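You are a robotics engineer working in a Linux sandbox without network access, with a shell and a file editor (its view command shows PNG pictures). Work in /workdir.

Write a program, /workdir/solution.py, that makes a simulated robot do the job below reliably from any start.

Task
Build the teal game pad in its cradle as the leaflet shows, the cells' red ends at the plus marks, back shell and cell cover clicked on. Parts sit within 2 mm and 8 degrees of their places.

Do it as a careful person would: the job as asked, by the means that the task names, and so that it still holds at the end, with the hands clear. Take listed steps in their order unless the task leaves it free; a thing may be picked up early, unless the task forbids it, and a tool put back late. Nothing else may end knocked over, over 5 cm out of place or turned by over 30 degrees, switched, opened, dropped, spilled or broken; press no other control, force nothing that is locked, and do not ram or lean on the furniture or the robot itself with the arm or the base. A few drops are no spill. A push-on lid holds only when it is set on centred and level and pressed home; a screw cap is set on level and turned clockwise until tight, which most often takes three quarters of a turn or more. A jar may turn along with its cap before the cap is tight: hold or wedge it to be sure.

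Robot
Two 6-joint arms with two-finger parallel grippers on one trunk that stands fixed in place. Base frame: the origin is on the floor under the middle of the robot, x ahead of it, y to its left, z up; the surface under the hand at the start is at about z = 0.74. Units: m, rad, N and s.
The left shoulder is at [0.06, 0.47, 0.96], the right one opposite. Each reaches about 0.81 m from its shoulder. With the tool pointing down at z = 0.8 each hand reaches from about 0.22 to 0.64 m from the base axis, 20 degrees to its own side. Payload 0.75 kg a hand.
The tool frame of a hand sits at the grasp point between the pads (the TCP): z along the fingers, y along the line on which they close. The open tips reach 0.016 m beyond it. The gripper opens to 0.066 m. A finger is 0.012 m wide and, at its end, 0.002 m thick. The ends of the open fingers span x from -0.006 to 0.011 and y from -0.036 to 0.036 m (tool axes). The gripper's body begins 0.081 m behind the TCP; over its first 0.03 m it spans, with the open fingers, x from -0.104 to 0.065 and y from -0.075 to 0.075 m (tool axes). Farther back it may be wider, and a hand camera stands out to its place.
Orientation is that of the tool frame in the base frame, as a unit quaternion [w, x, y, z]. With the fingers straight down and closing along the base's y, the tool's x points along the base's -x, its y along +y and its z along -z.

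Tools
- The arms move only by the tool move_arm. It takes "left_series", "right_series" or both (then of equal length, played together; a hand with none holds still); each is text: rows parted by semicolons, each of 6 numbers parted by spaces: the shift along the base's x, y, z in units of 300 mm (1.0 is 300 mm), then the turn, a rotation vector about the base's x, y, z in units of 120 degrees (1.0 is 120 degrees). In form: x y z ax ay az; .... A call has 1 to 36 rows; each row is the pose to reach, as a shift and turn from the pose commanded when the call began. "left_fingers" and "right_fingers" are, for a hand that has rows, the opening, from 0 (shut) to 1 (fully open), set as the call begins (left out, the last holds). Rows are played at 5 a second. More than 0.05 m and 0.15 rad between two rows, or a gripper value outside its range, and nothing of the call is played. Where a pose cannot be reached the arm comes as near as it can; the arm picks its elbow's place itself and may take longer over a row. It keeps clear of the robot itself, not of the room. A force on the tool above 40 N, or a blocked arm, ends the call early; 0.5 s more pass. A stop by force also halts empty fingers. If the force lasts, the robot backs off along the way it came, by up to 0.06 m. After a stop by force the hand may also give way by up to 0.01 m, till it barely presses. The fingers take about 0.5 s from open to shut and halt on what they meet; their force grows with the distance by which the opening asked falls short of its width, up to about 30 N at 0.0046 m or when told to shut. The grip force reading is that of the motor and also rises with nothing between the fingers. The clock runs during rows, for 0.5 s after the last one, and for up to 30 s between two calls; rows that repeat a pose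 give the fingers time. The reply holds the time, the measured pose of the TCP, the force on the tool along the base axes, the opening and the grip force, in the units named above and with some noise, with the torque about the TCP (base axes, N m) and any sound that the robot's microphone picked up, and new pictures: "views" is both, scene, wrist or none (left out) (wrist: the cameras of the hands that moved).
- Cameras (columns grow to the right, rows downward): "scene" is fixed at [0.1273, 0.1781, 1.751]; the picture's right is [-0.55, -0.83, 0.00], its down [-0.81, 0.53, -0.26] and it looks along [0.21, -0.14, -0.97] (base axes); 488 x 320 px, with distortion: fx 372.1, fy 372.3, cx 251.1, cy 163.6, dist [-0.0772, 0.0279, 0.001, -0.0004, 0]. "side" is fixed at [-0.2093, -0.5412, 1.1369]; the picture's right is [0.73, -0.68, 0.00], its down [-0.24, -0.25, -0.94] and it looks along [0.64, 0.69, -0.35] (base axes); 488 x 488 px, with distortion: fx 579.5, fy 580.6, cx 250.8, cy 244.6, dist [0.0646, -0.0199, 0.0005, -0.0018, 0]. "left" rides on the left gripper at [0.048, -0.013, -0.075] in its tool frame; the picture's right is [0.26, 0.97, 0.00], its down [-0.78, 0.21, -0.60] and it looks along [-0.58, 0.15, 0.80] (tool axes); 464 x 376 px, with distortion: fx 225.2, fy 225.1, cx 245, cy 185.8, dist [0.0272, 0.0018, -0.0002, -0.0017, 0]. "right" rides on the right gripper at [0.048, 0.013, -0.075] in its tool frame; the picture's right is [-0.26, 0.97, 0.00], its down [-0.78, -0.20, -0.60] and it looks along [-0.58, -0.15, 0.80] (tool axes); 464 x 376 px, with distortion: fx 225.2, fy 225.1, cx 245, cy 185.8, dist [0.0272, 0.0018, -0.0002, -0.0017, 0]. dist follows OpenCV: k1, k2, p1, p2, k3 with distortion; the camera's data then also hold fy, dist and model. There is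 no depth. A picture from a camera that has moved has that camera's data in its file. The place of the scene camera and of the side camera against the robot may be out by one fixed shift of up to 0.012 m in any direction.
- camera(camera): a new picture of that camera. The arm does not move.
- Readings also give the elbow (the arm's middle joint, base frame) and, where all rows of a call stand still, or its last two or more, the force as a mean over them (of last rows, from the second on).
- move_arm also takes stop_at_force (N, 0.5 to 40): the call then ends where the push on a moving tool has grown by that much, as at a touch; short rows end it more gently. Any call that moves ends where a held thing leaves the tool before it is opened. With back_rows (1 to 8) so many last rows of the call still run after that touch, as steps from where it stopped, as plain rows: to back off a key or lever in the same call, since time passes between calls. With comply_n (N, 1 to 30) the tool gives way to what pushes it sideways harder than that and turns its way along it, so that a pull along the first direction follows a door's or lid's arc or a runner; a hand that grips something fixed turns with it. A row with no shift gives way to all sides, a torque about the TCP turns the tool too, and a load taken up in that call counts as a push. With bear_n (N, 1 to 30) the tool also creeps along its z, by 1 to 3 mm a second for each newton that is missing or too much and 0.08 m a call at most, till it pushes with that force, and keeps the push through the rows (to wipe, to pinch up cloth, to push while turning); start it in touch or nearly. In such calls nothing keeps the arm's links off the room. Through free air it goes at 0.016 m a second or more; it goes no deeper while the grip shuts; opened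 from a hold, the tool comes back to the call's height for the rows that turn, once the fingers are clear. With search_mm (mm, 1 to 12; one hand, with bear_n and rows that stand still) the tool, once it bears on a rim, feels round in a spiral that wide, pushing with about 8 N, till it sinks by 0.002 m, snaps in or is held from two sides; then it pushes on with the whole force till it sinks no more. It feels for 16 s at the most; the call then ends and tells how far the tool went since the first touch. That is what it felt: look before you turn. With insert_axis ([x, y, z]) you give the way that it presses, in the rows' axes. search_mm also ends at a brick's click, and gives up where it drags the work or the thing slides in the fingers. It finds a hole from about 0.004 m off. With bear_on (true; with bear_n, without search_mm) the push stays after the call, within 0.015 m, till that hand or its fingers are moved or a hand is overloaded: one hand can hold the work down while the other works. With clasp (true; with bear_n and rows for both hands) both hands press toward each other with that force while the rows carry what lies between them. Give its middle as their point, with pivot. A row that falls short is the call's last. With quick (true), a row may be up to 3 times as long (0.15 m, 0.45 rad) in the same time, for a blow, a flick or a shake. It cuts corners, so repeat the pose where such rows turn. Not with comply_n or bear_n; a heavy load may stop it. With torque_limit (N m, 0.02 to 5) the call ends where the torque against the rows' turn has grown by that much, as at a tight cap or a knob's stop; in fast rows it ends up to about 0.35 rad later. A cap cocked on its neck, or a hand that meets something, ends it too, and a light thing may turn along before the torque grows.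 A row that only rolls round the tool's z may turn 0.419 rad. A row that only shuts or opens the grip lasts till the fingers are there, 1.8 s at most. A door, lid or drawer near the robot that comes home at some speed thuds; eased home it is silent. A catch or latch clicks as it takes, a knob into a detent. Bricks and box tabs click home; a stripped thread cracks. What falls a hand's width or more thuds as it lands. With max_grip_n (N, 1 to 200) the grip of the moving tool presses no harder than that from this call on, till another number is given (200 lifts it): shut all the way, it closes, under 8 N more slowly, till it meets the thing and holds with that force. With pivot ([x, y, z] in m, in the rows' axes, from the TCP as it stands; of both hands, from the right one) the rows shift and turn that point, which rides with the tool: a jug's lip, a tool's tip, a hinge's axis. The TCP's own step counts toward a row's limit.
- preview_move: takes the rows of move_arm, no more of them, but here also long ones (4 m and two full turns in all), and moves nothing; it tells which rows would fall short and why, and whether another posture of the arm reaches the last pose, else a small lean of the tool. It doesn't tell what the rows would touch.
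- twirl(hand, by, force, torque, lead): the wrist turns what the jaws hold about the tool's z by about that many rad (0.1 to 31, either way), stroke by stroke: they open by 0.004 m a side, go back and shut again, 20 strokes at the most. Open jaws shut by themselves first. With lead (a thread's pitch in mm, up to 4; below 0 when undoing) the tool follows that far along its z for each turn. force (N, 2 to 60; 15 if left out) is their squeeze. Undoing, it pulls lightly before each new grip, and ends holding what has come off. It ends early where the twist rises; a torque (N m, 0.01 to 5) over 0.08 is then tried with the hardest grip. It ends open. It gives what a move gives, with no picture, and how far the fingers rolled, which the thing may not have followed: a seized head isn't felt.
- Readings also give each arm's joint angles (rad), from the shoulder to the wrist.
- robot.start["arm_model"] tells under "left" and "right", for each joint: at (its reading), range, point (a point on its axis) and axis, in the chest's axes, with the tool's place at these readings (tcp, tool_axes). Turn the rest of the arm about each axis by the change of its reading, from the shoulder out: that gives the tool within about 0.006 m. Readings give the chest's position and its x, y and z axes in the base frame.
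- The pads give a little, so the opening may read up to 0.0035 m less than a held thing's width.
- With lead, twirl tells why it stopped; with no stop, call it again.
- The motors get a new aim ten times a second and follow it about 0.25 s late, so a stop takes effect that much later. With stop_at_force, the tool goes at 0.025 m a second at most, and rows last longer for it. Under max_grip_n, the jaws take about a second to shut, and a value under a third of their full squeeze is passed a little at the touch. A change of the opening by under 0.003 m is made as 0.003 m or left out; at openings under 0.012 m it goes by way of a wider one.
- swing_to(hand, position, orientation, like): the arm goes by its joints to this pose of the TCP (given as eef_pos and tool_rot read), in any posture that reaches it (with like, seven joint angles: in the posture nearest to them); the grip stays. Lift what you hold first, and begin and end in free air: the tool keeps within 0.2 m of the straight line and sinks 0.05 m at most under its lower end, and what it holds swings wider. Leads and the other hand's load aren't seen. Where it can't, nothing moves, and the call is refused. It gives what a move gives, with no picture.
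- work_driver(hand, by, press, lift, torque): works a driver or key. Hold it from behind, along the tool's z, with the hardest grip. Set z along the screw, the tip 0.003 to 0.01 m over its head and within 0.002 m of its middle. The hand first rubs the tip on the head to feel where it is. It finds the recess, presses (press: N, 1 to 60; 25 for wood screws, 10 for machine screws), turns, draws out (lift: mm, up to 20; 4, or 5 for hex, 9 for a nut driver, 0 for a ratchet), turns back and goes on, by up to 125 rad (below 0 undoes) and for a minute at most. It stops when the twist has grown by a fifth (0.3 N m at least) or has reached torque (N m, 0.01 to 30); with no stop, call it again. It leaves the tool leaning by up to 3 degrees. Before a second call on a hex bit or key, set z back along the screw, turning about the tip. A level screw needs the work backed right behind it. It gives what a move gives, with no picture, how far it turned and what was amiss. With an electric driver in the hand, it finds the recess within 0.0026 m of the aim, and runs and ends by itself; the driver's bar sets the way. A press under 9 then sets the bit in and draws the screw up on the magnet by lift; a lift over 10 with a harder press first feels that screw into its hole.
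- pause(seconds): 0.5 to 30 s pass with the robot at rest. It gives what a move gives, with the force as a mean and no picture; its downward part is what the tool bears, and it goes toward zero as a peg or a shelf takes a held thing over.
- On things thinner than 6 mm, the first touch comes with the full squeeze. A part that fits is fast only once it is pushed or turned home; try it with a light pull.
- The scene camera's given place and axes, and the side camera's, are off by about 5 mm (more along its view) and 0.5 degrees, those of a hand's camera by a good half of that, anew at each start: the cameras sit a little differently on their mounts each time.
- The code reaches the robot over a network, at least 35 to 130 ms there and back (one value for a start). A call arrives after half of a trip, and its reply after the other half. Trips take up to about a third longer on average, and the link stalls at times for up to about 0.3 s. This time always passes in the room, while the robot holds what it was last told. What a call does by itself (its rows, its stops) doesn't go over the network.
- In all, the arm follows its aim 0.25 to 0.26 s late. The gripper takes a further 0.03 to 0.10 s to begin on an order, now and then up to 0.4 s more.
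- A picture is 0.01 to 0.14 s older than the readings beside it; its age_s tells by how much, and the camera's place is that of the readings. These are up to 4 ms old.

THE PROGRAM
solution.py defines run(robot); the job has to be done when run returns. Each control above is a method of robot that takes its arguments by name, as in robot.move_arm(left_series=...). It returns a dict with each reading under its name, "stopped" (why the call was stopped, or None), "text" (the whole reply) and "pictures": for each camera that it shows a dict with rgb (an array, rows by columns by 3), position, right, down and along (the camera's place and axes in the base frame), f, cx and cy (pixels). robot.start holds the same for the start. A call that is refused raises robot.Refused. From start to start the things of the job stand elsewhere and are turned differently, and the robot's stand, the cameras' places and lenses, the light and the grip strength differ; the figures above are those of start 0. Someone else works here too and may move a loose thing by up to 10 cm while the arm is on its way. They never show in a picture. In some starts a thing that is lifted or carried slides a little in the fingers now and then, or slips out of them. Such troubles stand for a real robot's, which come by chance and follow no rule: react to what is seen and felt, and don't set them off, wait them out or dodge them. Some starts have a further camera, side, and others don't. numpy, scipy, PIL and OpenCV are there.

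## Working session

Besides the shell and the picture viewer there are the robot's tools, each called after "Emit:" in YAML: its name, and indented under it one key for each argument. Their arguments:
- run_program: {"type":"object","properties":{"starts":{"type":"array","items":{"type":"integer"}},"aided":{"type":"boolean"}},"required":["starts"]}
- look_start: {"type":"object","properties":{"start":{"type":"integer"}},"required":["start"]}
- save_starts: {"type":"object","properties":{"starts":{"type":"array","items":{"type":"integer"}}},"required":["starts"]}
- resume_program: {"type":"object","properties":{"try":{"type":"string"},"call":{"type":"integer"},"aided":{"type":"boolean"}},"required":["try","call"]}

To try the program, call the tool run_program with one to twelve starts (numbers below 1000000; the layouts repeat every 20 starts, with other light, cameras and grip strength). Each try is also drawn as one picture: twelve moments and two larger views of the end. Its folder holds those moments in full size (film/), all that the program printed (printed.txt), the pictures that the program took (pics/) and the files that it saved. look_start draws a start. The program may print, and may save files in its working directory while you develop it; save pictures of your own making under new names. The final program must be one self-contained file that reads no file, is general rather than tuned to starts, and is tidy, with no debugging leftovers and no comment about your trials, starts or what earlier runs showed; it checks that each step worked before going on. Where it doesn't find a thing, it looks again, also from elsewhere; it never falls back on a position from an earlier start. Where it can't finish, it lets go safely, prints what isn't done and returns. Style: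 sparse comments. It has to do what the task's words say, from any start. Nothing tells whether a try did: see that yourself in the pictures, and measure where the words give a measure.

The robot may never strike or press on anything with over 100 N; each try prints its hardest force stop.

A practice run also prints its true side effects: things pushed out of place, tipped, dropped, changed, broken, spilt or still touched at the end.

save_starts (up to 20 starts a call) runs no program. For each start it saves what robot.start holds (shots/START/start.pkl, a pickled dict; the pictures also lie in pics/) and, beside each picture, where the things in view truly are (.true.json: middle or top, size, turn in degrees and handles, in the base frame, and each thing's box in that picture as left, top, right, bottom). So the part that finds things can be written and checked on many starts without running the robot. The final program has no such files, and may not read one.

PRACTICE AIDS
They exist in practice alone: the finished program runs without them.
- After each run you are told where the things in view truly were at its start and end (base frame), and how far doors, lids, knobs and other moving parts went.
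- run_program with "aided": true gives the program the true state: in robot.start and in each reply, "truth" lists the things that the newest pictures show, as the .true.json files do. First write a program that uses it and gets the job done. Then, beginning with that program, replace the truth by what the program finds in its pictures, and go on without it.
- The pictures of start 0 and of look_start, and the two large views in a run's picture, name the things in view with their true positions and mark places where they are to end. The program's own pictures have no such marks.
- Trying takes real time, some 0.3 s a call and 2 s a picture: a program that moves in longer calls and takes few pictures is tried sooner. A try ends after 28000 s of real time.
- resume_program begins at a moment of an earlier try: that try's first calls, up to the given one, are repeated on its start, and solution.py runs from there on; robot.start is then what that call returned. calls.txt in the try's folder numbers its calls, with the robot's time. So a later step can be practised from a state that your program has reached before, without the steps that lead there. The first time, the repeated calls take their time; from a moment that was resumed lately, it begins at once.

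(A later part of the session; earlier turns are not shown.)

```bash
cd /workdir && wc -l src/*.py dev/rec.py && cat src/b_arm.py
```

```text
   227 src/a_geometry.py
   255 src/b_arm.py
   217 src/c_vision.py
    87 src/d_fingers.py
   189 src/e_parts.py
    46 src/f_calibration.py
   173 src/g_planning.py
   293 src/h_search.py
   626 src/i_job.py
    63 dev/rec.py
  2176 total


# ---------------------------------------------------------------- arms

UPPER_ARM, ELBOW_BEND, FOREARM, HAND = np.hypot(300, 60), np.arctan2(60, 300), 300.0, 199.8
LOWEST = np.array([-3.0, -1.5, 0.42, -2.9, 0.2, -3.05])
HIGHEST = np.array([3.0, 1.21, 2.9, 2.9, 2.15, 3.05])
STIFFNESS = np.array([165, 280, 450, 50, 160, 15]) * 1000.0
FULL_GAP = 66.0
SAFE_HEIGHT = 803.0
DRIFT_STEP = np.repeat([3, 0.015], 3)
DOWN = np.diag([-1.0, 1.0, -1.0])


class Setback(Exception):
    """Something went otherwise than planned; the step is tried anew."""


def about(axis, angles):
    return Rotation.from_rotvec(np.multiply.outer(np.ravel(angles), axis)).as_matrix().reshape(np.shape(angles) + (3, 3))


def aimed(at, yaw=0.0, lean=0.0):
    """A tool pose with the fingers down, leaning away from the camera's side, turned about the vertical."""
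    return pose(at, spin(Z * np.radians(yaw)) @ spin(-Y * np.radians(lean)) @ DOWN)


class Arm:
    """One arm: its kinematics with their calibration, and moves that allow for sag and friction."""

    def __init__(self, robot, side):
        self.robot, self.side = robot, side
        self.sign = -1 if side == 'left' else 1
        self.shoulder = np.array([60.0, -470.0 * self.sign, 960.0])
        along = unit([-0.577, -0.1528 * self.sign, 0.8024])
        right = unit(np.cross(along, Z))
        self.nominal_mount = pose((48.2, 12.7 * self.sign, -74.7), np.c_[right, np.cross(along, right), along])
        self.mount = self.nominal_mount.copy()
        self.errors = np.zeros(6)
        self.encoder_bias = np.zeros(6)
        self.drift_doubt = 1.0
        self.home = aimed((270, -330 * self.sign, 960))
        self.mat = np.array([500.0, 0.0])
        self.opening = FULL_GAP
        self.load = self.hold = None
        self.snaps = 0
        self.note(robot.start)
        self.lose_aim()

    def forward(self, q):
        q = np.moveaxis(np.asarray(q, float), -1, 0)
        base = about(Z, self.sign * q[0])
        forearm = base @ about(Y, q[1] + q[2])
        R = forearm @ about(Z, self.sign * q[3]) @ about(Y, q[4]) @ about(Z, self.sign * q[5])
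        T = np.zeros(R.shape[:-2] + (4, 4))
        T[..., :3, :3], T[..., 3, 3] = R, 1
        T[..., :3, 3] = self.shoulder + base @ about(Y, q[1]) @ (60, 0, 300) + FOREARM * forearm[..., 2] + HAND * R[..., 2]
        return T

    def backward(self, T):
        wrist = T[..., :3, 3] - HAND * T[..., :3, 2] - self.shoulder
        yaw = np.arctan2(wrist[..., 1], wrist[..., 0])
        cosine = ((wrist ** 2).sum(-1) - UPPER_ARM ** 2 - FOREARM ** 2) / (2 * UPPER_ARM * FOREARM)
        elbow = np.arccos(np.clip(cosine, -1, 1))
        upper = (np.arctan2(np.hypot(wrist[..., 0], wrist[..., 1]), wrist[..., 2])
                 - np.arctan2(FOREARM * np.sin(elbow), UPPER_ARM + FOREARM * np.cos(elbow)))
        M = np.swapaxes(about(Z, yaw) @ about(Y, upper + elbow), -1, -2) @ T[..., :3, :3]
        return np.stack([self.sign * yaw, upper - ELBOW_BEND, elbow + ELBOW_BEND,
                         self.sign * np.arctan2(M[..., 1, 2], M[..., 0, 2]), np.arccos(np.clip(M[..., 2, 2], -1, 1)),
                         self.sign * np.arctan2(M[..., 2, 1], -M[..., 2, 0])], -1)

    def tool_at(self, q):
        return self.forward(q + self.errors)

    def joints_for(self, T):
        return self.backward(T) - self.errors

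    @property
    def tool(self):
        return self.tool_at(self.q)

    @staticmethod
    def play(q):
        """How far the joints sag behind their aim, and the half width of their friction bands."""
        forearm = np.sin(q[1] + q[2])
        lever = 0.6 * np.sin(q[1] + ELBOW_BEND) + 0.3 * forearm
        return (np.array([0, 7.2 + 26.7 * lever, 10.4 * forearm - 3.7, 0, 1, 0]) / 1000,
                np.array([2.5, 10 + 14.5 * lever, 5.8, 2.5, 2.9, 2.5]) / 1000)

    def note(self, reply):
        self.reply = reply
        self.snaps += 'snap' in str(reply.get('heard'))
        self.gap = 1000 * reply[self.side + '_finger_gap']
        self.force = np.array(reply[self.side + '_force'])
        encoders = np.delete(reply[self.side + '_joint angles'], 2)
        shot = (reply.get('pictures') or {}).get(self.side)
        self.picture = Picture(shot) if shot else None
        if shot:
            self.q = self.backward(self.picture.read @ inverse(self.nominal_mount))
            self.encoder_bias += 0.3 * (self.q - encoders - self.encoder_bias)
            self.picture.q, self.picture.gap, self.picture.arm = self.q, self.gap, self
            self.picture.pose = self.tool @ self.mount
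            mask_fingers(self.picture, self.mount, self.gap)
        else:
            self.q = encoders + self.encoder_bias
        return self.picture

    def swing(self, q):
        """Goes by the joints; this also makes the commanded pose known."""
        T = self.forward(q)
        turn = Rotation.from_matrix(T[:3, :3]).as_quat(scalar_first=True)
        self.note(self.robot.swing_to(hand=self.side, position=list(T[:3, 3] / 1000), orientation=list(turn),
                                      like=list(np.insert(q, 2, 0))))
        self.aim, self.astray, self.drift_doubt = np.array(q), False, 1.0

    def lose_aim(self):
        self.aim, self.astray = self.q - self.play(self.q)[0], True

    def bounded(self, q):
        """Keeps the shoulder off its stop; the tool tilts a little so that its tips stay in place."""
        if q[1] > HIGHEST[1]:
            tip, q, others = carry(self.forward(q), TIP), np.r_[q[0], HIGHEST[1], q[2:]], [0, 2, 4]
            for _ in range(3):
                q[others] += np.clip(np.linalg.solve(self.jacobian(q, TIP)[:3, others], tip - carry(self.forward(q), TIP)), -0.1, 0.1)
        return q

    def leads(self, path):
        """The aims that bring the joints along the path."""
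        sag, band = self.play(self.q)
        lead, before, aims = np.clip(self.aim + sag - self.q, -band, band), self.q, []
        for q in path:
            sag, band = self.play(q)
            lead = np.clip(lead + 10 * (q - before), -band, band)
            aims.append(q - sag + lead)
            before = q
        return aims

    def play_rows(self, aims, opening=None, look=False, **options):
        """Plays joint aims as rows, with more rows between those that lie too far apart."""
        rows, before = [], self.aim
        for aim in map(self.bounded, aims):
            for n in itertools.count(1):
                steps = before + np.outer(np.arange(n + 1) / n, aim - before)
                poses = self.forward(steps)
                if all((np.linalg.norm(difference(B, A).reshape(2, 3), axis=1) < (48, 0.147)).all()
                       for A, B in zip(poses, poses[1:])):
                    break
            rows += zip(steps[1:], poses[1:])
            before = aim
        if opening is not None:
            self.opening = float(np.clip(opening, 0, FULL_GAP))
            options[self.side + '_fingers'] = self.opening / FULL_GAP
        while rows:
            batch, rows = rows[:36], rows[36:]
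            start = self.forward(self.aim)
            scale = np.repeat([300, np.radians(120)], 3)
            options[self.side + '_series'] = ';'.join(
                ' '.join(f'{x:.7f}' for x in difference(T, start) / scale) for _, T in batch)
            self.note(self.robot.move_arm(views='wrist' if look and not rows else 'none', **options))
            self.aim = batch[-1][0]
            if self.reply['stopped'] or any('out of reach' in key for key in self.reply):
                trace('stopped', self.reply['stopped'], [v for k, v in self.reply.items() if 'of reach' in k])  # dev
                self.lose_aim()
                raise Setback(f"the {self.side} arm stopped: {self.reply['stopped'] or 'out of reach'}")

    def follow(self, path, rest=1, free=True, **options):
        """Moves along a path of joint angles; in free air it learns from where the arm ends up."""
        path = [self.bounded(q) for q in path]
        aims, before = self.leads(path), self.tool
        self.play_rows(aims + aims[-1:] * rest, **options)
        record(self, path, free)  # dev
        self.drift_doubt += 0.03 + (0.03 * np.linalg.norm(difference(self.tool, before) * np.repeat([1, 200], 3))) ** 2
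        if free:
            gain = min(self.drift_doubt / (self.drift_doubt + 0.25), 0.8)
            change = np.clip(gain * difference(self.forward(self.q), self.forward(path[-1])), -DRIFT_STEP, DRIFT_STEP)
            self.drift_doubt = 0.25 * gain
            self.aim = self.aim + np.linalg.solve(self.jacobian(self.aim), change)

    def stay(self, rows=1, **options):
        self.play_rows([self.aim] * rows, **options)

    def relax(self):
        """Takes the push off without moving: the aim goes into the joints' friction bands."""
        sag, band = self.play(self.q)
        self.play_rows([self.q - sag + np.clip(self.aim + sag - self.q, -0.3 * band, 0.3 * band)] * 2)

    def jacobian(self, q, point=(0, 0, 0)):
        here = self.forward(q) @ pose(point)
        return np.array([difference(T @ pose(point), here) for T in self.forward(q + 1e-5 * np.eye(6))]).T * 1e5

    def push(self, newtons, **options):
        """Presses straight down with the fingertips, harder and harder, till something snaps."""
        rest, snaps, start = self.aim, self.snaps, self.tool @ pose(TIP)
        by_force = self.jacobian(self.q, TIP)[:3].T / STIFFNESS[:, None]
        outward, correction = unit((start[:3, 3] - self.shoulder) * (1, 1, 0)), 0.0
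        for force in np.arange(7, newtons + 1, 4):
            aim = rest + by_force @ (correction * outward - force * Z)
            self.play_rows([*np.linspace(self.aim, aim, 5)[1:], aim, aim])
            trace('   push', force, correction, difference(self.tool @ pose(TIP), start)[:3] @ np.c_[outward, np.cross(Z, outward), Z], self.force @ np.c_[outward, np.cross(Z, outward), Z])  # dev
            correction += 0.3 * np.sign(self.force @ outward) * max(abs(self.force @ outward) - 4, 0)
            if self.snaps > snaps:
                break
        self.play_rows(np.linspace(self.aim, rest, 4)[1:], **options)

    def line(self, T, step=12.0, start=None):
        """Joints along a straight way to T."""
        start = self.tool if start is None else start
        way = difference(T, start)
        n = int(max(np.linalg.norm(way[:3]) / step, np.linalg.norm(way[3:]) / 0.1)) + 1
        return list(self.joints_for(np.array([nudged(start, way * (k + 1) / n) for k in range(n)])))

    def creep(self, tools):
        """Joints along a short way on which the wrist spares shoulder and elbow from turning back, which upsets the height."""
        path, weights = [self.q], np.array([1, 1, 0.5, 10, 10, 10])
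        for T in tools:
            q = path[-1]
            way = difference(T @ pose(TIP), self.tool_at(q) @ pose(TIP))
            bounds = (-1, 0, -1, -1, -1, -1), (1, max(HIGHEST[1] - q[1], 1e-6), 0, 1, 1, 1)
            path.append(q + lsq_linear(weights[:, None] * self.jacobian(q + self.errors, TIP), weights * way, bounds, 'bvls').x)
        return path[1:]

    def arc(self, q, start):
        """Joints along the way to q in joint space."""
        way = difference(self.tool_at(q), self.tool_at(start))
        n = int(max(np.linalg.norm(way[:3]) / 36, abs(q - start).max() / 0.125, np.linalg.norm(way[3:]) / 0.125)) + 1
        return [start + (q - start) * (k + 1) / n for k in range(n)]

    def go(self, T, step=6.0, **options):
        self.follow(self.line(T, step), **options)

    def headroom(self, T):
        """How far the hand and its load would be above the safe height."""
        points = [BODY, on_fingers(finger_section(TIP[2]), FULL_GAP).reshape(-1, 3)]
        if self.load:
            points.append(carry(self.hold, self.load.kind.shape.corners))
        return carry(T, np.vstack(points))[:, 2].min() - SAFE_HEIGHT

    def travel(self, T, **options):
        """Up, across and down to T."""
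        if self.astray:
            self.astray = False
            with contextlib.suppress(Setback):
                self.travel(self.home)
            self.astray = True
            self.swing(self.joints_for(self.home))
        up, over = (lifted(U, max(0, -self.headroom(U))) for U in (self.tool, T))
        path = self.line(up, 15)
        for q in self.arc(self.joints_for(over), path[-1]):
            U = self.tool_at(q)
            q[1] += min(0, self.headroom(U)) / np.linalg.norm(U[:2, 3] - self.shoulder[:2])
            path.append(q)
        self.follow(path + self.line(T, 12, over), **options)

    def holds(self, width):
        return width - 4.5 < self.gap < width + 1.5
```

```bash
cd /workdir && cat src/e_parts.py && cat src/g_planning.py
```

```text
# ---------------------------------------------------------------- parts

ROUND = 24
KEY_HOLES = {'pink': (-57.5, 0), 'orange': (-43, 14.5), 'purple': (-28.5, 0), 'white': (-43, -14.5)}
OUTLINE, HOLLOW = rect(176, 60, corner=16.5), rect(170.8, 54.8, corner=13.9)


@dataclass
class Grip:
    """Two faces to pinch: the point between them, the line across, and how far the tips should pass the point."""
    centre: tuple
    across: np.ndarray
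    width: float
    reach: float
    cost: float = 0.0


@dataclass(eq=False)
class Kind:
    """A kind of part; it looks the same after a 1/turns turn about its z."""
    name: str
    shape: Shape
    turns: int = 1
    grips: tuple = ()
    squeeze: float = 30.0
    down: tuple = (0, 0, -1)
    level: float = TABLE

    @property
    def clarity(self):
        """The least support at which a fit counts; glossy black parts show faint edges."""
        return 0.27 if self.shape.prisms[0].colour == 'black' else 0.37

    @cached_property
    def symmetries(self):
        return np.array([turned(Z, 360 * k / self.turns) for k in range(self.turns)])

    def tumble(self, T):
        """By how many degrees it is turned over from the way in which it usually lies."""
        return angle(T[2, :3] @ self.symmetries[:, :3, :3], -np.array(self.down)).min()

    @cached_property
    def rests(self):
        """The poses in which it lies steady on a level plane through the origin, the usual one first."""
        centre = self.shape.centroid
        hull = ConvexHull(self.shape.corners - centre)
        tipped = unit(hull.equations[:, None, :3] + 0.08 * np.vstack([np.eye(3), -np.eye(3)]))
        steady = (tipped @ hull.points[hull.vertices].T).max(2).min(1) > -hull.equations[:, 3] - 0.01
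        faces, found = sorted(hull.equations[steady], key=lambda face: -face[:3] @ self.down), []
        for *down, depth in faces:
            down = (np.hypot(*down[:2]), 0, down[2]) if self.turns == ROUND else down
            if depth > 1.32 * faces[0][3] and all(angle(S[:3, :3] @ down, -R[2, :3]) > 9 for R in found for S in self.symmetries):
                R = Rotation.align_vectors(-Z, down)[0].as_matrix()
                found.append(pose(-depth * Z - R @ centre, R))
        return found

    @cached_property
    def grasps(self):
        """Tool poses in the part's frame, with their widths and costs."""
        found = []
        for grip, sign in itertools.product(self.grips, (1, -1)):
            across = sign * grip.across
            fingers = on_fingers(FINGER_SKIN, grip.width + 2.4).reshape(-1, 3)
            for R, back in itertools.product(about(across, np.radians(np.arange(0, 360, 6))), (0, 0.3, 0.6, 0.9)):
                R = np.c_[np.cross(across, R @ -Z), across, R @ -Z]
                G = pose(grip.centre - R @ (TIP - Z * grip.reach * (1 - back)), R)
                tight = [self.shape.inside(carry(G, fingers + Z * room)).any() for room in (0.8, 1.6, 2.4)]
                if not tight[0]:
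                    found.append((G, grip.width, grip.cost + 1.5 * back + 2 * back ** 2 + 1.3 * sum(tight)))
        return [np.array(column) for column in zip(*found)]


def front_shell():
    holes = [disc(12.4, *at) for at in KEY_HOLES.values()] + [plus(28.6, 10.3, 43)]
    holes += [rect(11.7, 7.7, x, -10) for x in (-12, 12)]
    wall = np.vstack([[(-57.1, 30)], np.roll(OUTLINE, -7, 0), [(57.1, 30), (57.1, 27.4)],
                      np.roll(HOLLOW, -7, 0)[::-1], [(-57.1, 27.4)]])
    prisms = [Prism(OUTLINE, -2.4, 0, 'teal', holes), Prism(OUTLINE, 0, 1.8, 'teal', [HOLLOW]),
              Prism(wall, 1.8, 10.5, 'teal'), Prism(rect(69.8, 2.6, 0, 28.7), 1.8, 10.5, 'teal'),
              Prism(rect(6, 6, -43), 0, 11.3, 'teal'), Prism(rect(6, 6, 0, -10), 0, 11.3, 'teal')]
    for side in (-1, 1):
        prisms += [Prism(disc(19, 74.5 * side), 0, 6.6, 'teal', [disc(14.4, 74.5 * side)]),
                   Prism(disc(7.6, 16 * side, 19.5), 0, 12.9, 'teal'), Prism(disc(3.6, 16 * side, 19.5), 12.9, 18.9, 'teal')]
    return Kind('front shell', Shape(*prisms, spacing=1.5))


def round_key(colour):
    shape = Shape(Prism(disc(11.1), 0, 6, colour), Prism(disc(15.1), 6, 7.1, colour), Prism(disc(10.9), 7.1, 14.5, colour))
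    return Kind(colour + ' key', shape, ROUND, (Grip((0, 0, 12), Y, 10.9, 3), Grip((0, 0, 2.4), Y, 11.1, 2.4, 1)))


def contact_pad(name, outline, dots, turns, grips):
    prisms = [Prism(disc(4.9, *at), 2.9, 3.9, 'black') for at in dots]
    return Kind(name, Shape(Prism(outline, 0, 3.9, 'pad', [rect(6.6, 6.6)]), *prisms), turns, grips, 10, level=TABLE + 14)


def circuit_board():
    prisms = [Prism(rect(126, 48, corner=3.5), 0, 1.6, 'green', [disc(4.8, x, 19.5) for x in (-16, 16)]),
              Prism(rect(56.2, 37.6, 0, -3.25), 1.6, 3.7, 'holder'),
              Prism(rect(14.4, 14.4, -46.1), 1.6, 2.6, 'black'), Prism(rect(15.6, 17.8, 52.1), 1.6, 4.2, 'steel')]
    for side in (-1, 1):
        prisms += [Prism(rect(2.4, 37.6, 26.9 * side, -3.25), 1.6, 12.85, 'holder'),
                   Prism(plus(9.5, 2.6, 35.1, 8.8 * side - 3.25), 0.6, 1.6, 'holder')]
        prisms += [Prism(rect(5.9, 2.4, 18 * side, 17.6 * k - 3.25), 3.7, 10.5, 'holder') for k in (-1, 0, 1)]
    grips = [Grip((0, y, 9), X, 56.2, 4, cost) for y, cost in ((-3.25, 0.3), (-11, 1.5), (3, 0), (9, 0.3))]
    grips += [Grip((x, -3.25, 8.5), Y, 37.6, 4, 3) for x in (-22.5, 22.5)]
    return Kind('board', Shape(*prisms, spacing=1.5), 1, grips)


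FRONT = front_shell()
CRADLE = Kind('cradle', Shape(Prism(rect(200, 84), -14.5, -10, 'wood'), *[
    Prism(rect(24, 70, x), -10, 2, 'wood') for x in (-80, 80)], spacing=4))
KEYS = {colour: round_key(colour) for colour in KEY_HOLES}
MENU = Kind('menu key', Shape(Prism(rect(10.8, 6.7), 0, 5.2, 'grey'), Prism(rect(14.1, 10.05), 5.2, 6.4, 'grey'),
                              Prism(rect(11.3, 7.35), 6.4, 13.5, 'grey')), 2,
            (Grip((0, 0, 11.2), Y, 7.35, 3), Grip((0, 0, 11.2), X, 11.3, 3), Grip((0, 0, 2), Y, 6.7, 2, 1), Grip((0, 0, 2), X, 10.8, 2, 1)))
CROSS = Kind('cross key', Shape(Prism(plus(27.2, 9), 0, 7.4, 'black'), Prism(disc(34.1), 7.4, 8.6, 'black'),
                                Prism(disc(25.6), 8.6, 16, 'black'), Prism(rect(5.95, 5.95), 16, 18.8, 'black')), 4,
             [Grip((0, 0, 14.2), spin(Z * a) @ Y, 25.6, 2.8) for a in np.arange(6) * np.pi / 12] + [Grip((0, 0, 3), Y, 27.2, 3, 1)])
MOTOR = Kind('motor', Shape(Prism(disc(13.6), 0, 17, 'steel'), Prism(disc(3), 17, 18.3, 'steel', drawn='none'),
                            Prism(disc(12.5), 18.3, 23.9, 'brass')), ROUND, (Grip((0, 0, 16), Y, 13.6, 4), Grip((0, 0, 8), Y, 13.6, 4, 1)))
SHOULDER = Kind('shoulder key', Shape(Prism(rect(31.7, 6.9, 0, 3.1), 0, 14.2, 'black'), Prism(rect(21.4, 3.7, 0, -2.2), 1.8, 8.2, 'black'),
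                                      Prism(rect(26.6, 1.7, 0, -4.9), 0, 8.2, 'black')), 1,
                (*(Grip((0, y, 11), X, 31.7, 3.5, y - 3.3) for y in (3.3, 4.4, 5.5)), Grip((0, 1.5, 9), X, 31.7, 2.5, 3),
                 Grip((0, 3.1, 12.4), Y, 6.9, 2.6, 3.5), Grip((0, 1.5, 7.1), Z, 14.2, 3, 4)))
SQUARE = contact_pad('square pad', rect(42, 42, corner=10.4), [(14.5, 0), (0, 14.5), (-14.5, 0), (0, -14.5)], 4,
                     (Grip((0, 0, 2.2), Y, 42, 2.4),))
NARROW = contact_pad('narrow pad', rect(38, 15.1, corner=4.4), [(12, 0), (-12, 0)], 2,
                     (Grip((0, 0, 2.2), Y, 15.1, 3), Grip((0, 0, 2.2), X, 38, 3, 1)))
BOARD = circuit_board()
CELL = Kind('cell', Shape(Prism(disc(14.15), -24.3, 15, 'yellow'), Prism(disc(14.15), 15, 24.3, 'red'),
                          Prism(disc(5), 24.3, 25.3, 'steel', drawn='none')), ROUND,
            [Grip((0, 0, z), Y, 14.15, 3, abs(z) / 8) for z in (0, -5, 5)], down=(1, 0, 0))
BACK = Kind('back shell', Shape(Prism(OUTLINE, 0, 21.6, 'teal', [HOLLOW]),
                                Prism(OUTLINE, 21.6, 24, 'teal', [rect(57.6, 43.6)], 'top'), spacing=1.5), 2,
            [Grip((x, 0, 19), Y, 60, 6, abs(x) / 20) for x in (0, -20, 20)] + [Grip((58.4, y, 22), X, 59.2, 5, 3) for y in (0, -8, 8)],
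            20, level=TABLE + 1.5)
COVER = Kind('cover', Shape(Prism(rect(56.6, 42.6), 0, 2.2, 'black', drawn='none'),
                            Prism(rect(63, 49, corner=4.6), 2.2, 9.3, 'black'), spacing=1.5), 2,
             [Grip((x, 0, 7), Y, 49, 3, abs(x) / 8) for x in (0, -10, 10)], 20)


@dataclass(eq=False)
class Step:
    """A part's seat in the front shell's frame, how far it slides in, and whether it is loose, tight or snaps.

    It is steered by its base, goes in corner first by the tilt, and may be let go as far above the seat as the slack says.
    The kinds that it hides are looked over first."""
    kind: Kind
    seat: np.ndarray
    stroke: float
    fit: str = 'loose'
    base: Kind = FRONT
    slack: float = 0.0
    tilt: float = 0.0
    hides: tuple = ()

    def goals(self, shell, arm):
        return lifted(shell @ self.seat @ self.kind.symmetries @ turned(Y, arm.sign * self.tilt), self.slack)

    def nearest_seat(self, local):
        return min(self.seat @ self.kind.symmetries, key=lambda seat: np.linalg.norm(difference(seat, local)[3:]))


STEPS = [*(Step(KEYS[colour], pose((*at, -6)), 6, slack=0.7) for colour, at in KEY_HOLES.items()),
         *(Step(MENU, pose((x, -10, -5.2)), 5.2) for x in (-12, 12)), Step(CROSS, pose((43, 0, -7.4)), 7.4),
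         *(Step(MOTOR, pose((x, 0, 0)), 6.6, 'tight') for x in (-74.5, 74.5)),
         *(Step(SHOULDER, pose((x, 30.9, 0)), 13.5, slack=4.7, tilt=10.5) for x in (-46, 46)),
         Step(SQUARE, pose((-43, 0, 8.5)), 4.5, hides=(*KEYS.values(), MENU, CROSS, MOTOR, SHOULDER)),
         Step(SQUARE, pose((43, 0, 8.5)), 3), Step(NARROW, pose((0, -10, 8.5)), 4.5),
         Step(BOARD, pose((0, 0, 12.9)), 6, hides=(SQUARE, NARROW, MOTOR, SHOULDER)),
         *(Step(CELL, turned(Y, 90, (-0.5, y, 23.7)), 8, 'snap', BOARD) for y in (5.55, -12.05)),
         Step(BACK, pose((0, 0, 10.5)), 3, 'snap', hides=(BOARD, MOTOR)),
         Step(COVER, pose((0, 0, 32.3)), 2.2, 'snap', BACK)]


@dataclass(eq=False)
class Thing:
    kind: Kind
    pose: np.ndarray
    step: Step = None
    local: np.ndarray = None
    sure: bool = True

    @property
    def middle(self):
        return carry(self.pose, self.kind.shape.middle)


# ---------------------------------------------------------------- planning

MAT = np.array([390.0, 640.0])
TRUNK = 176.0
FALLEN = 35
CHANCE = np.random.default_rng(0)
PICK_STROKE, RELEASE_STROKE = 11.0, 3.5
HAND_CORNERS = np.vstack([BODY[ConvexHull(BODY).vertices], on_fingers(finger_section(TIP[2]), FULL_GAP)[:, 1::2].reshape(-1, 3)])
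VIEW_TURNS = np.array([aimed((0, 0, 0), yaw, lean) @ turned(X, side) for yaw, lean, side in itertools.product(
    range(0, 360, 20), range(-30, 61, 6), range(-24, 25, 12))])


class Relief:
    """The heights of the known things round a spot, a cell to the millimetre."""
    HALF = 230
    MARGINS = ((0, 0.2, 12), (1, 0.5, 2.5), (2, 0.8, 1.2), (3, 1.1, 0.6), (5, 1.4, 0.3))

    def __init__(self, things, spot):
        self.origin = spot[:2] - self.HALF
        self.heights = np.full((2 * self.HALF,) * 2, TABLE, np.float32)
        for thing in things:
            points = carry(thing.pose, thing.kind.shape.skin[0])
            np.maximum.at(self.heights, self.cells(points), points[:, 2].astype(np.float32))
        self.widened = {}

    def cells(self, points):
        at = np.clip(points[..., :2] - self.origin, 0, 2 * self.HALF - 1).astype(int)
        return at[..., 0], at[..., 1]

    def above(self, points, radius):
        """How far the points lie above the highest thing within the radius."""
        if radius not in self.widened:
            form = cv2.MORPH_ELLIPSE if radius < 8 else cv2.MORPH_RECT
            self.widened[radius] = cv2.dilate(self.heights, cv2.getStructuringElement(form, (2 * radius + 1,) * 2))
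        return points[..., 2] - self.widened[radius][self.cells(points)]

    def footing(self, shape, T):
        """How far the shape must be lifted from T to lie on what is there."""
        return max(0.0, -np.percentile(self.above(carry(T, shape.skin[0][:400]), 0), 12))

    def clash(self, shape, poses):
        """A cost for each pose in which the shape would come down on something."""
        points = carry_all(poses, shape.skin[0][:400]) * (1, 1, 0) + Z * TABLE
        return 30 * (self.above(points, 3) < -1).any(1)

    def crowding(self, tools, widths, stroke):
        """A cost for each tool pose that grows as the hand comes near things."""
        cost = np.zeros(len(tools))
        for width in np.unique(widths):
            same = widths == width
            hand = np.vstack([on_fingers(FINGER_SKIN, min(gap, FULL_GAP)).reshape(-1, 3) for gap in (width, width + stroke)])
            points = carry_all(tools[same], hand)
            for radius, margin, price in self.MARGINS:
                cost[same] += price * np.clip(margin - self.above(points, radius).min(1), 0, 3 if radius == 0 else 1)
        room = self.above(carry_all(tools, BODY), 16).min(1)
        return cost + np.where(room < 6, np.inf, 6 * np.exp(-np.maximum(room, 0) / 10))

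    def stroke(self, tool, width):
        """How far the fingers have room to open."""
        return min((11, 9, 7, 5.5, 4), key=lambda stroke: (1 + stroke / 10) * self.crowding(tool[None], np.array([width]), stroke)[0] + 25 / stroke)


def strain(arm, tools):
    """A cost for each tool pose that grows toward the limits of the arm, the trunk and the leaflets behind the mat."""
    q = arm.joints_for(tools)
    spare = np.minimum(q - LOWEST, HIGHEST - q)
    cost = (np.array([2, 2.5, 7, 2, 3, 4]) * np.exp(-np.maximum(spare, -0.03) / (0.1, 0.06, 0.12, 0.2, 0.12, 0.12))).sum(-1)
    x, y, z = np.moveaxis(carry_all(tools, HAND_CORNERS), -1, 0)
    behind = x - (arm.mat[0] + MAT[0] / 2) - 0.5 * (z - TABLE) + 30 * (abs(y - arm.mat[1]) > MAT[1] / 2 + 90)
    cost += np.clip(behind.max(1) / 15 + 1, 0, 2.5) ** 2
    barred = (x < TRUNK) | (np.hypot(x - arm.shoulder[0], y - arm.shoulder[1]) < 165)
    barred |= (abs(y - arm.mat[1]) > MAT[1] / 2 + 40) & (z < TABLE + 45) & (HAND_CORNERS[:, 2] < 0)
    return np.where((spare < (0.05, -0.03, 0.01, 0.1, 0.05, 0.1)).any(-1) | barred.any(1), np.inf, cost)


def grasp_costs(arm, kind, poses, relief, stroke):
    """The cost of each grasp of the part in each of the poses, and the tool's poses for them."""
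    grasps, widths, _ = kind.grasps
    tools = poses[:, None] @ grasps
    cost = np.full(tools.shape[:2], np.inf)
    lean = np.degrees(np.arccos(np.clip(-tools[..., 2, 2], -1, 1)))
    k = np.nonzero((lean < 56) & (abs(tools[..., 2, 1]) < 0.6))
    if len(k[0]):
        sight = np.degrees(np.arccos(-tools[k][:, 2, :3] @ unit(TIP - arm.mount[:3, 3])))
        tilt = np.degrees(np.arcsin(tools[k][:, 2, 1]))
        cost[k] = (lean[k] / 28) ** 2 + (np.maximum(sight - 22, 0) / 26) ** 2 + (tilt / 15) ** 2
        cost[k] += np.maximum(strain(arm, tools[k]), strain(arm, lifted(tools[k], 65)))
    k = np.nonzero(cost < 25)
    if len(k[0]):
        cost[k] += relief.crowding(tools[k], widths[k[1]], stroke)
    return np.where(cost < 25, cost, np.inf), tools


def cheapest(cost, tools):
    """For each arm and grasp the least cost over the poses, and the tool's pose for it."""
    arms, grasps = np.indices(cost[:, 0].shape)
    best = arms, cost.argmin(1), grasps
    return cost[best], tools[best]


@dataclass
class Transfer:
    """One grasp that takes a thing from where it lies to its seat or to a spot on the mat."""
    cost: float
    arm: Arm
    thing: Thing
    number: int
    pick: np.ndarray
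    put: np.ndarray
    seats: bool

    def __post_init__(self):
        self.grasp, self.width, _ = (column[self.number] for column in self.thing.kind.grasps)


def leaning_on(rest, shape, tilts):
    """The rest, tilted by each of the angles about either level axis and set on the plane, with a cost for each."""
    poses = [(turned(axis, tilt) @ rest, (tilt / 9) ** 2) for tilt in tilts for axis in (X, Y)[:1 + bool(tilt)]]
    return [lifted(T, -carry(T, shape.corners)[:, 2].min()) for T, _ in poses], np.array([cost for _, cost in poses])


def plan_transfer(arms, things, thing, goals, spots, detour, whim=0.0):
    """The best first leg toward one of either arm's goals: straight there, or to a free spot from which the thing is taken anew.

    A thing that has fallen over is stood up in one or more legs, and may be let go with a tilt."""
    kind, others = thing.kind, [other for other in things if other is not thing]

    def costs(poses, relief, stroke):
        each = zip(arms, np.broadcast_to(poses, (len(arms), *poses.shape[-3:])))
        return [np.array(column) for column in zip(*(grasp_costs(arm, kind, own, relief, stroke) for arm, own in each))]

    here, own = Relief(others, thing.middle), kind.grasps[2] + whim * CHANCE.random(len(kind.grasps[2]))
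    for stroke in (PICK_STROKE, PICK_STROKE / 2):
        first, picks = cheapest(*costs(thing.pose @ kind.symmetries, here, stroke))
        if (own + first).min() < 12:
            break
    last, puts = cheapest(*costs(goals, Relief(others, goals[0, 0, :3, 3]), RELEASE_STROKE))
    onward, seats = own + 1.5 * last, np.ones(last.shape, bool)
    fallen = kind.tumble(thing.pose) > FALLEN
    yaws = np.array([turned(Z, yaw) for yaw in range(0, 360, 30 if fallen else 15)])
    rests = sorted((rest for rest in kind.rests if kind.tumble(rest) < 135), key=kind.tumble) if fallen else kind.rests[:1]
    for rest in rests if np.isfinite(first).any() else ():
        if (first + onward).min() <= max(onward.min() + (own + first).min() + detour, 45 * (rest is not kind.rests[0])) < np.inf:
            break
        tilted, wobble = leaning_on(rest, kind.shape, (0, -10, 10, -20, 20) if fallen else (0,))
        for spot, before in itertools.product(spots[:3 if fallen else 5], [onward]):
            poses = np.vstack([pose((*spot, TABLE)) @ yaws @ T for T in tilted])
            there = Relief(others, poses[0, :3, 3])
            cost, tools = costs(poses, there, PICK_STROKE)
            cost += there.clash(kind.shape, poses)[:, None]
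            later = (cost[:, :len(yaws)] + before[:, None]).min((0, 2))
            total, tools = cheapest(detour + 0.5 * own + 0.6 * cost + np.add.outer(wobble, later).reshape(-1, 1), tools)
            better = total < onward
            onward, puts[better], seats[better] = np.minimum(total, onward), tools[better], False
    best = np.unravel_index((first + onward).argmin(), first.shape)
    return Transfer((first + onward)[best], arms[best[0]], thing, best[1], picks[best], puts[best], seats[best])


def viewpoint(arm, target, distance, ray, yaw=None):
    """A pose from which the hand's camera sees the target, about along the ray: (cost, pose)."""
    tools = VIEW_TURNS.copy()
    rays = tools[:, :3, :3] @ unit([-0.4, -0.1 * arm.sign, 0.92])
    tools[:, :3, 3] = target - distance * rays - tools[:, :3, :3] @ arm.mount[:3, 3]
    low = np.maximum(SAFE_HEIGHT - carry_all(tools, HAND_CORNERS)[..., 2].min(1), 0)
    tools[:, :3, 3] -= rays * (low / np.maximum(-rays[:, 2], 0.3))[:, None]
    cost = strain(arm, tools) + (angle(rays, ray) / 16) ** 2 + low / 60
    if yaw is None:
        cost += 0.3 * abs(arm.joints_for(tools) - arm.q).max(1)
    else:
        cost += (angle(tools[:, :3, 1], aimed(target, yaw)[:3, 1]) / 25) ** 2
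    return cost.min(), tools[cost.argmin()]
```

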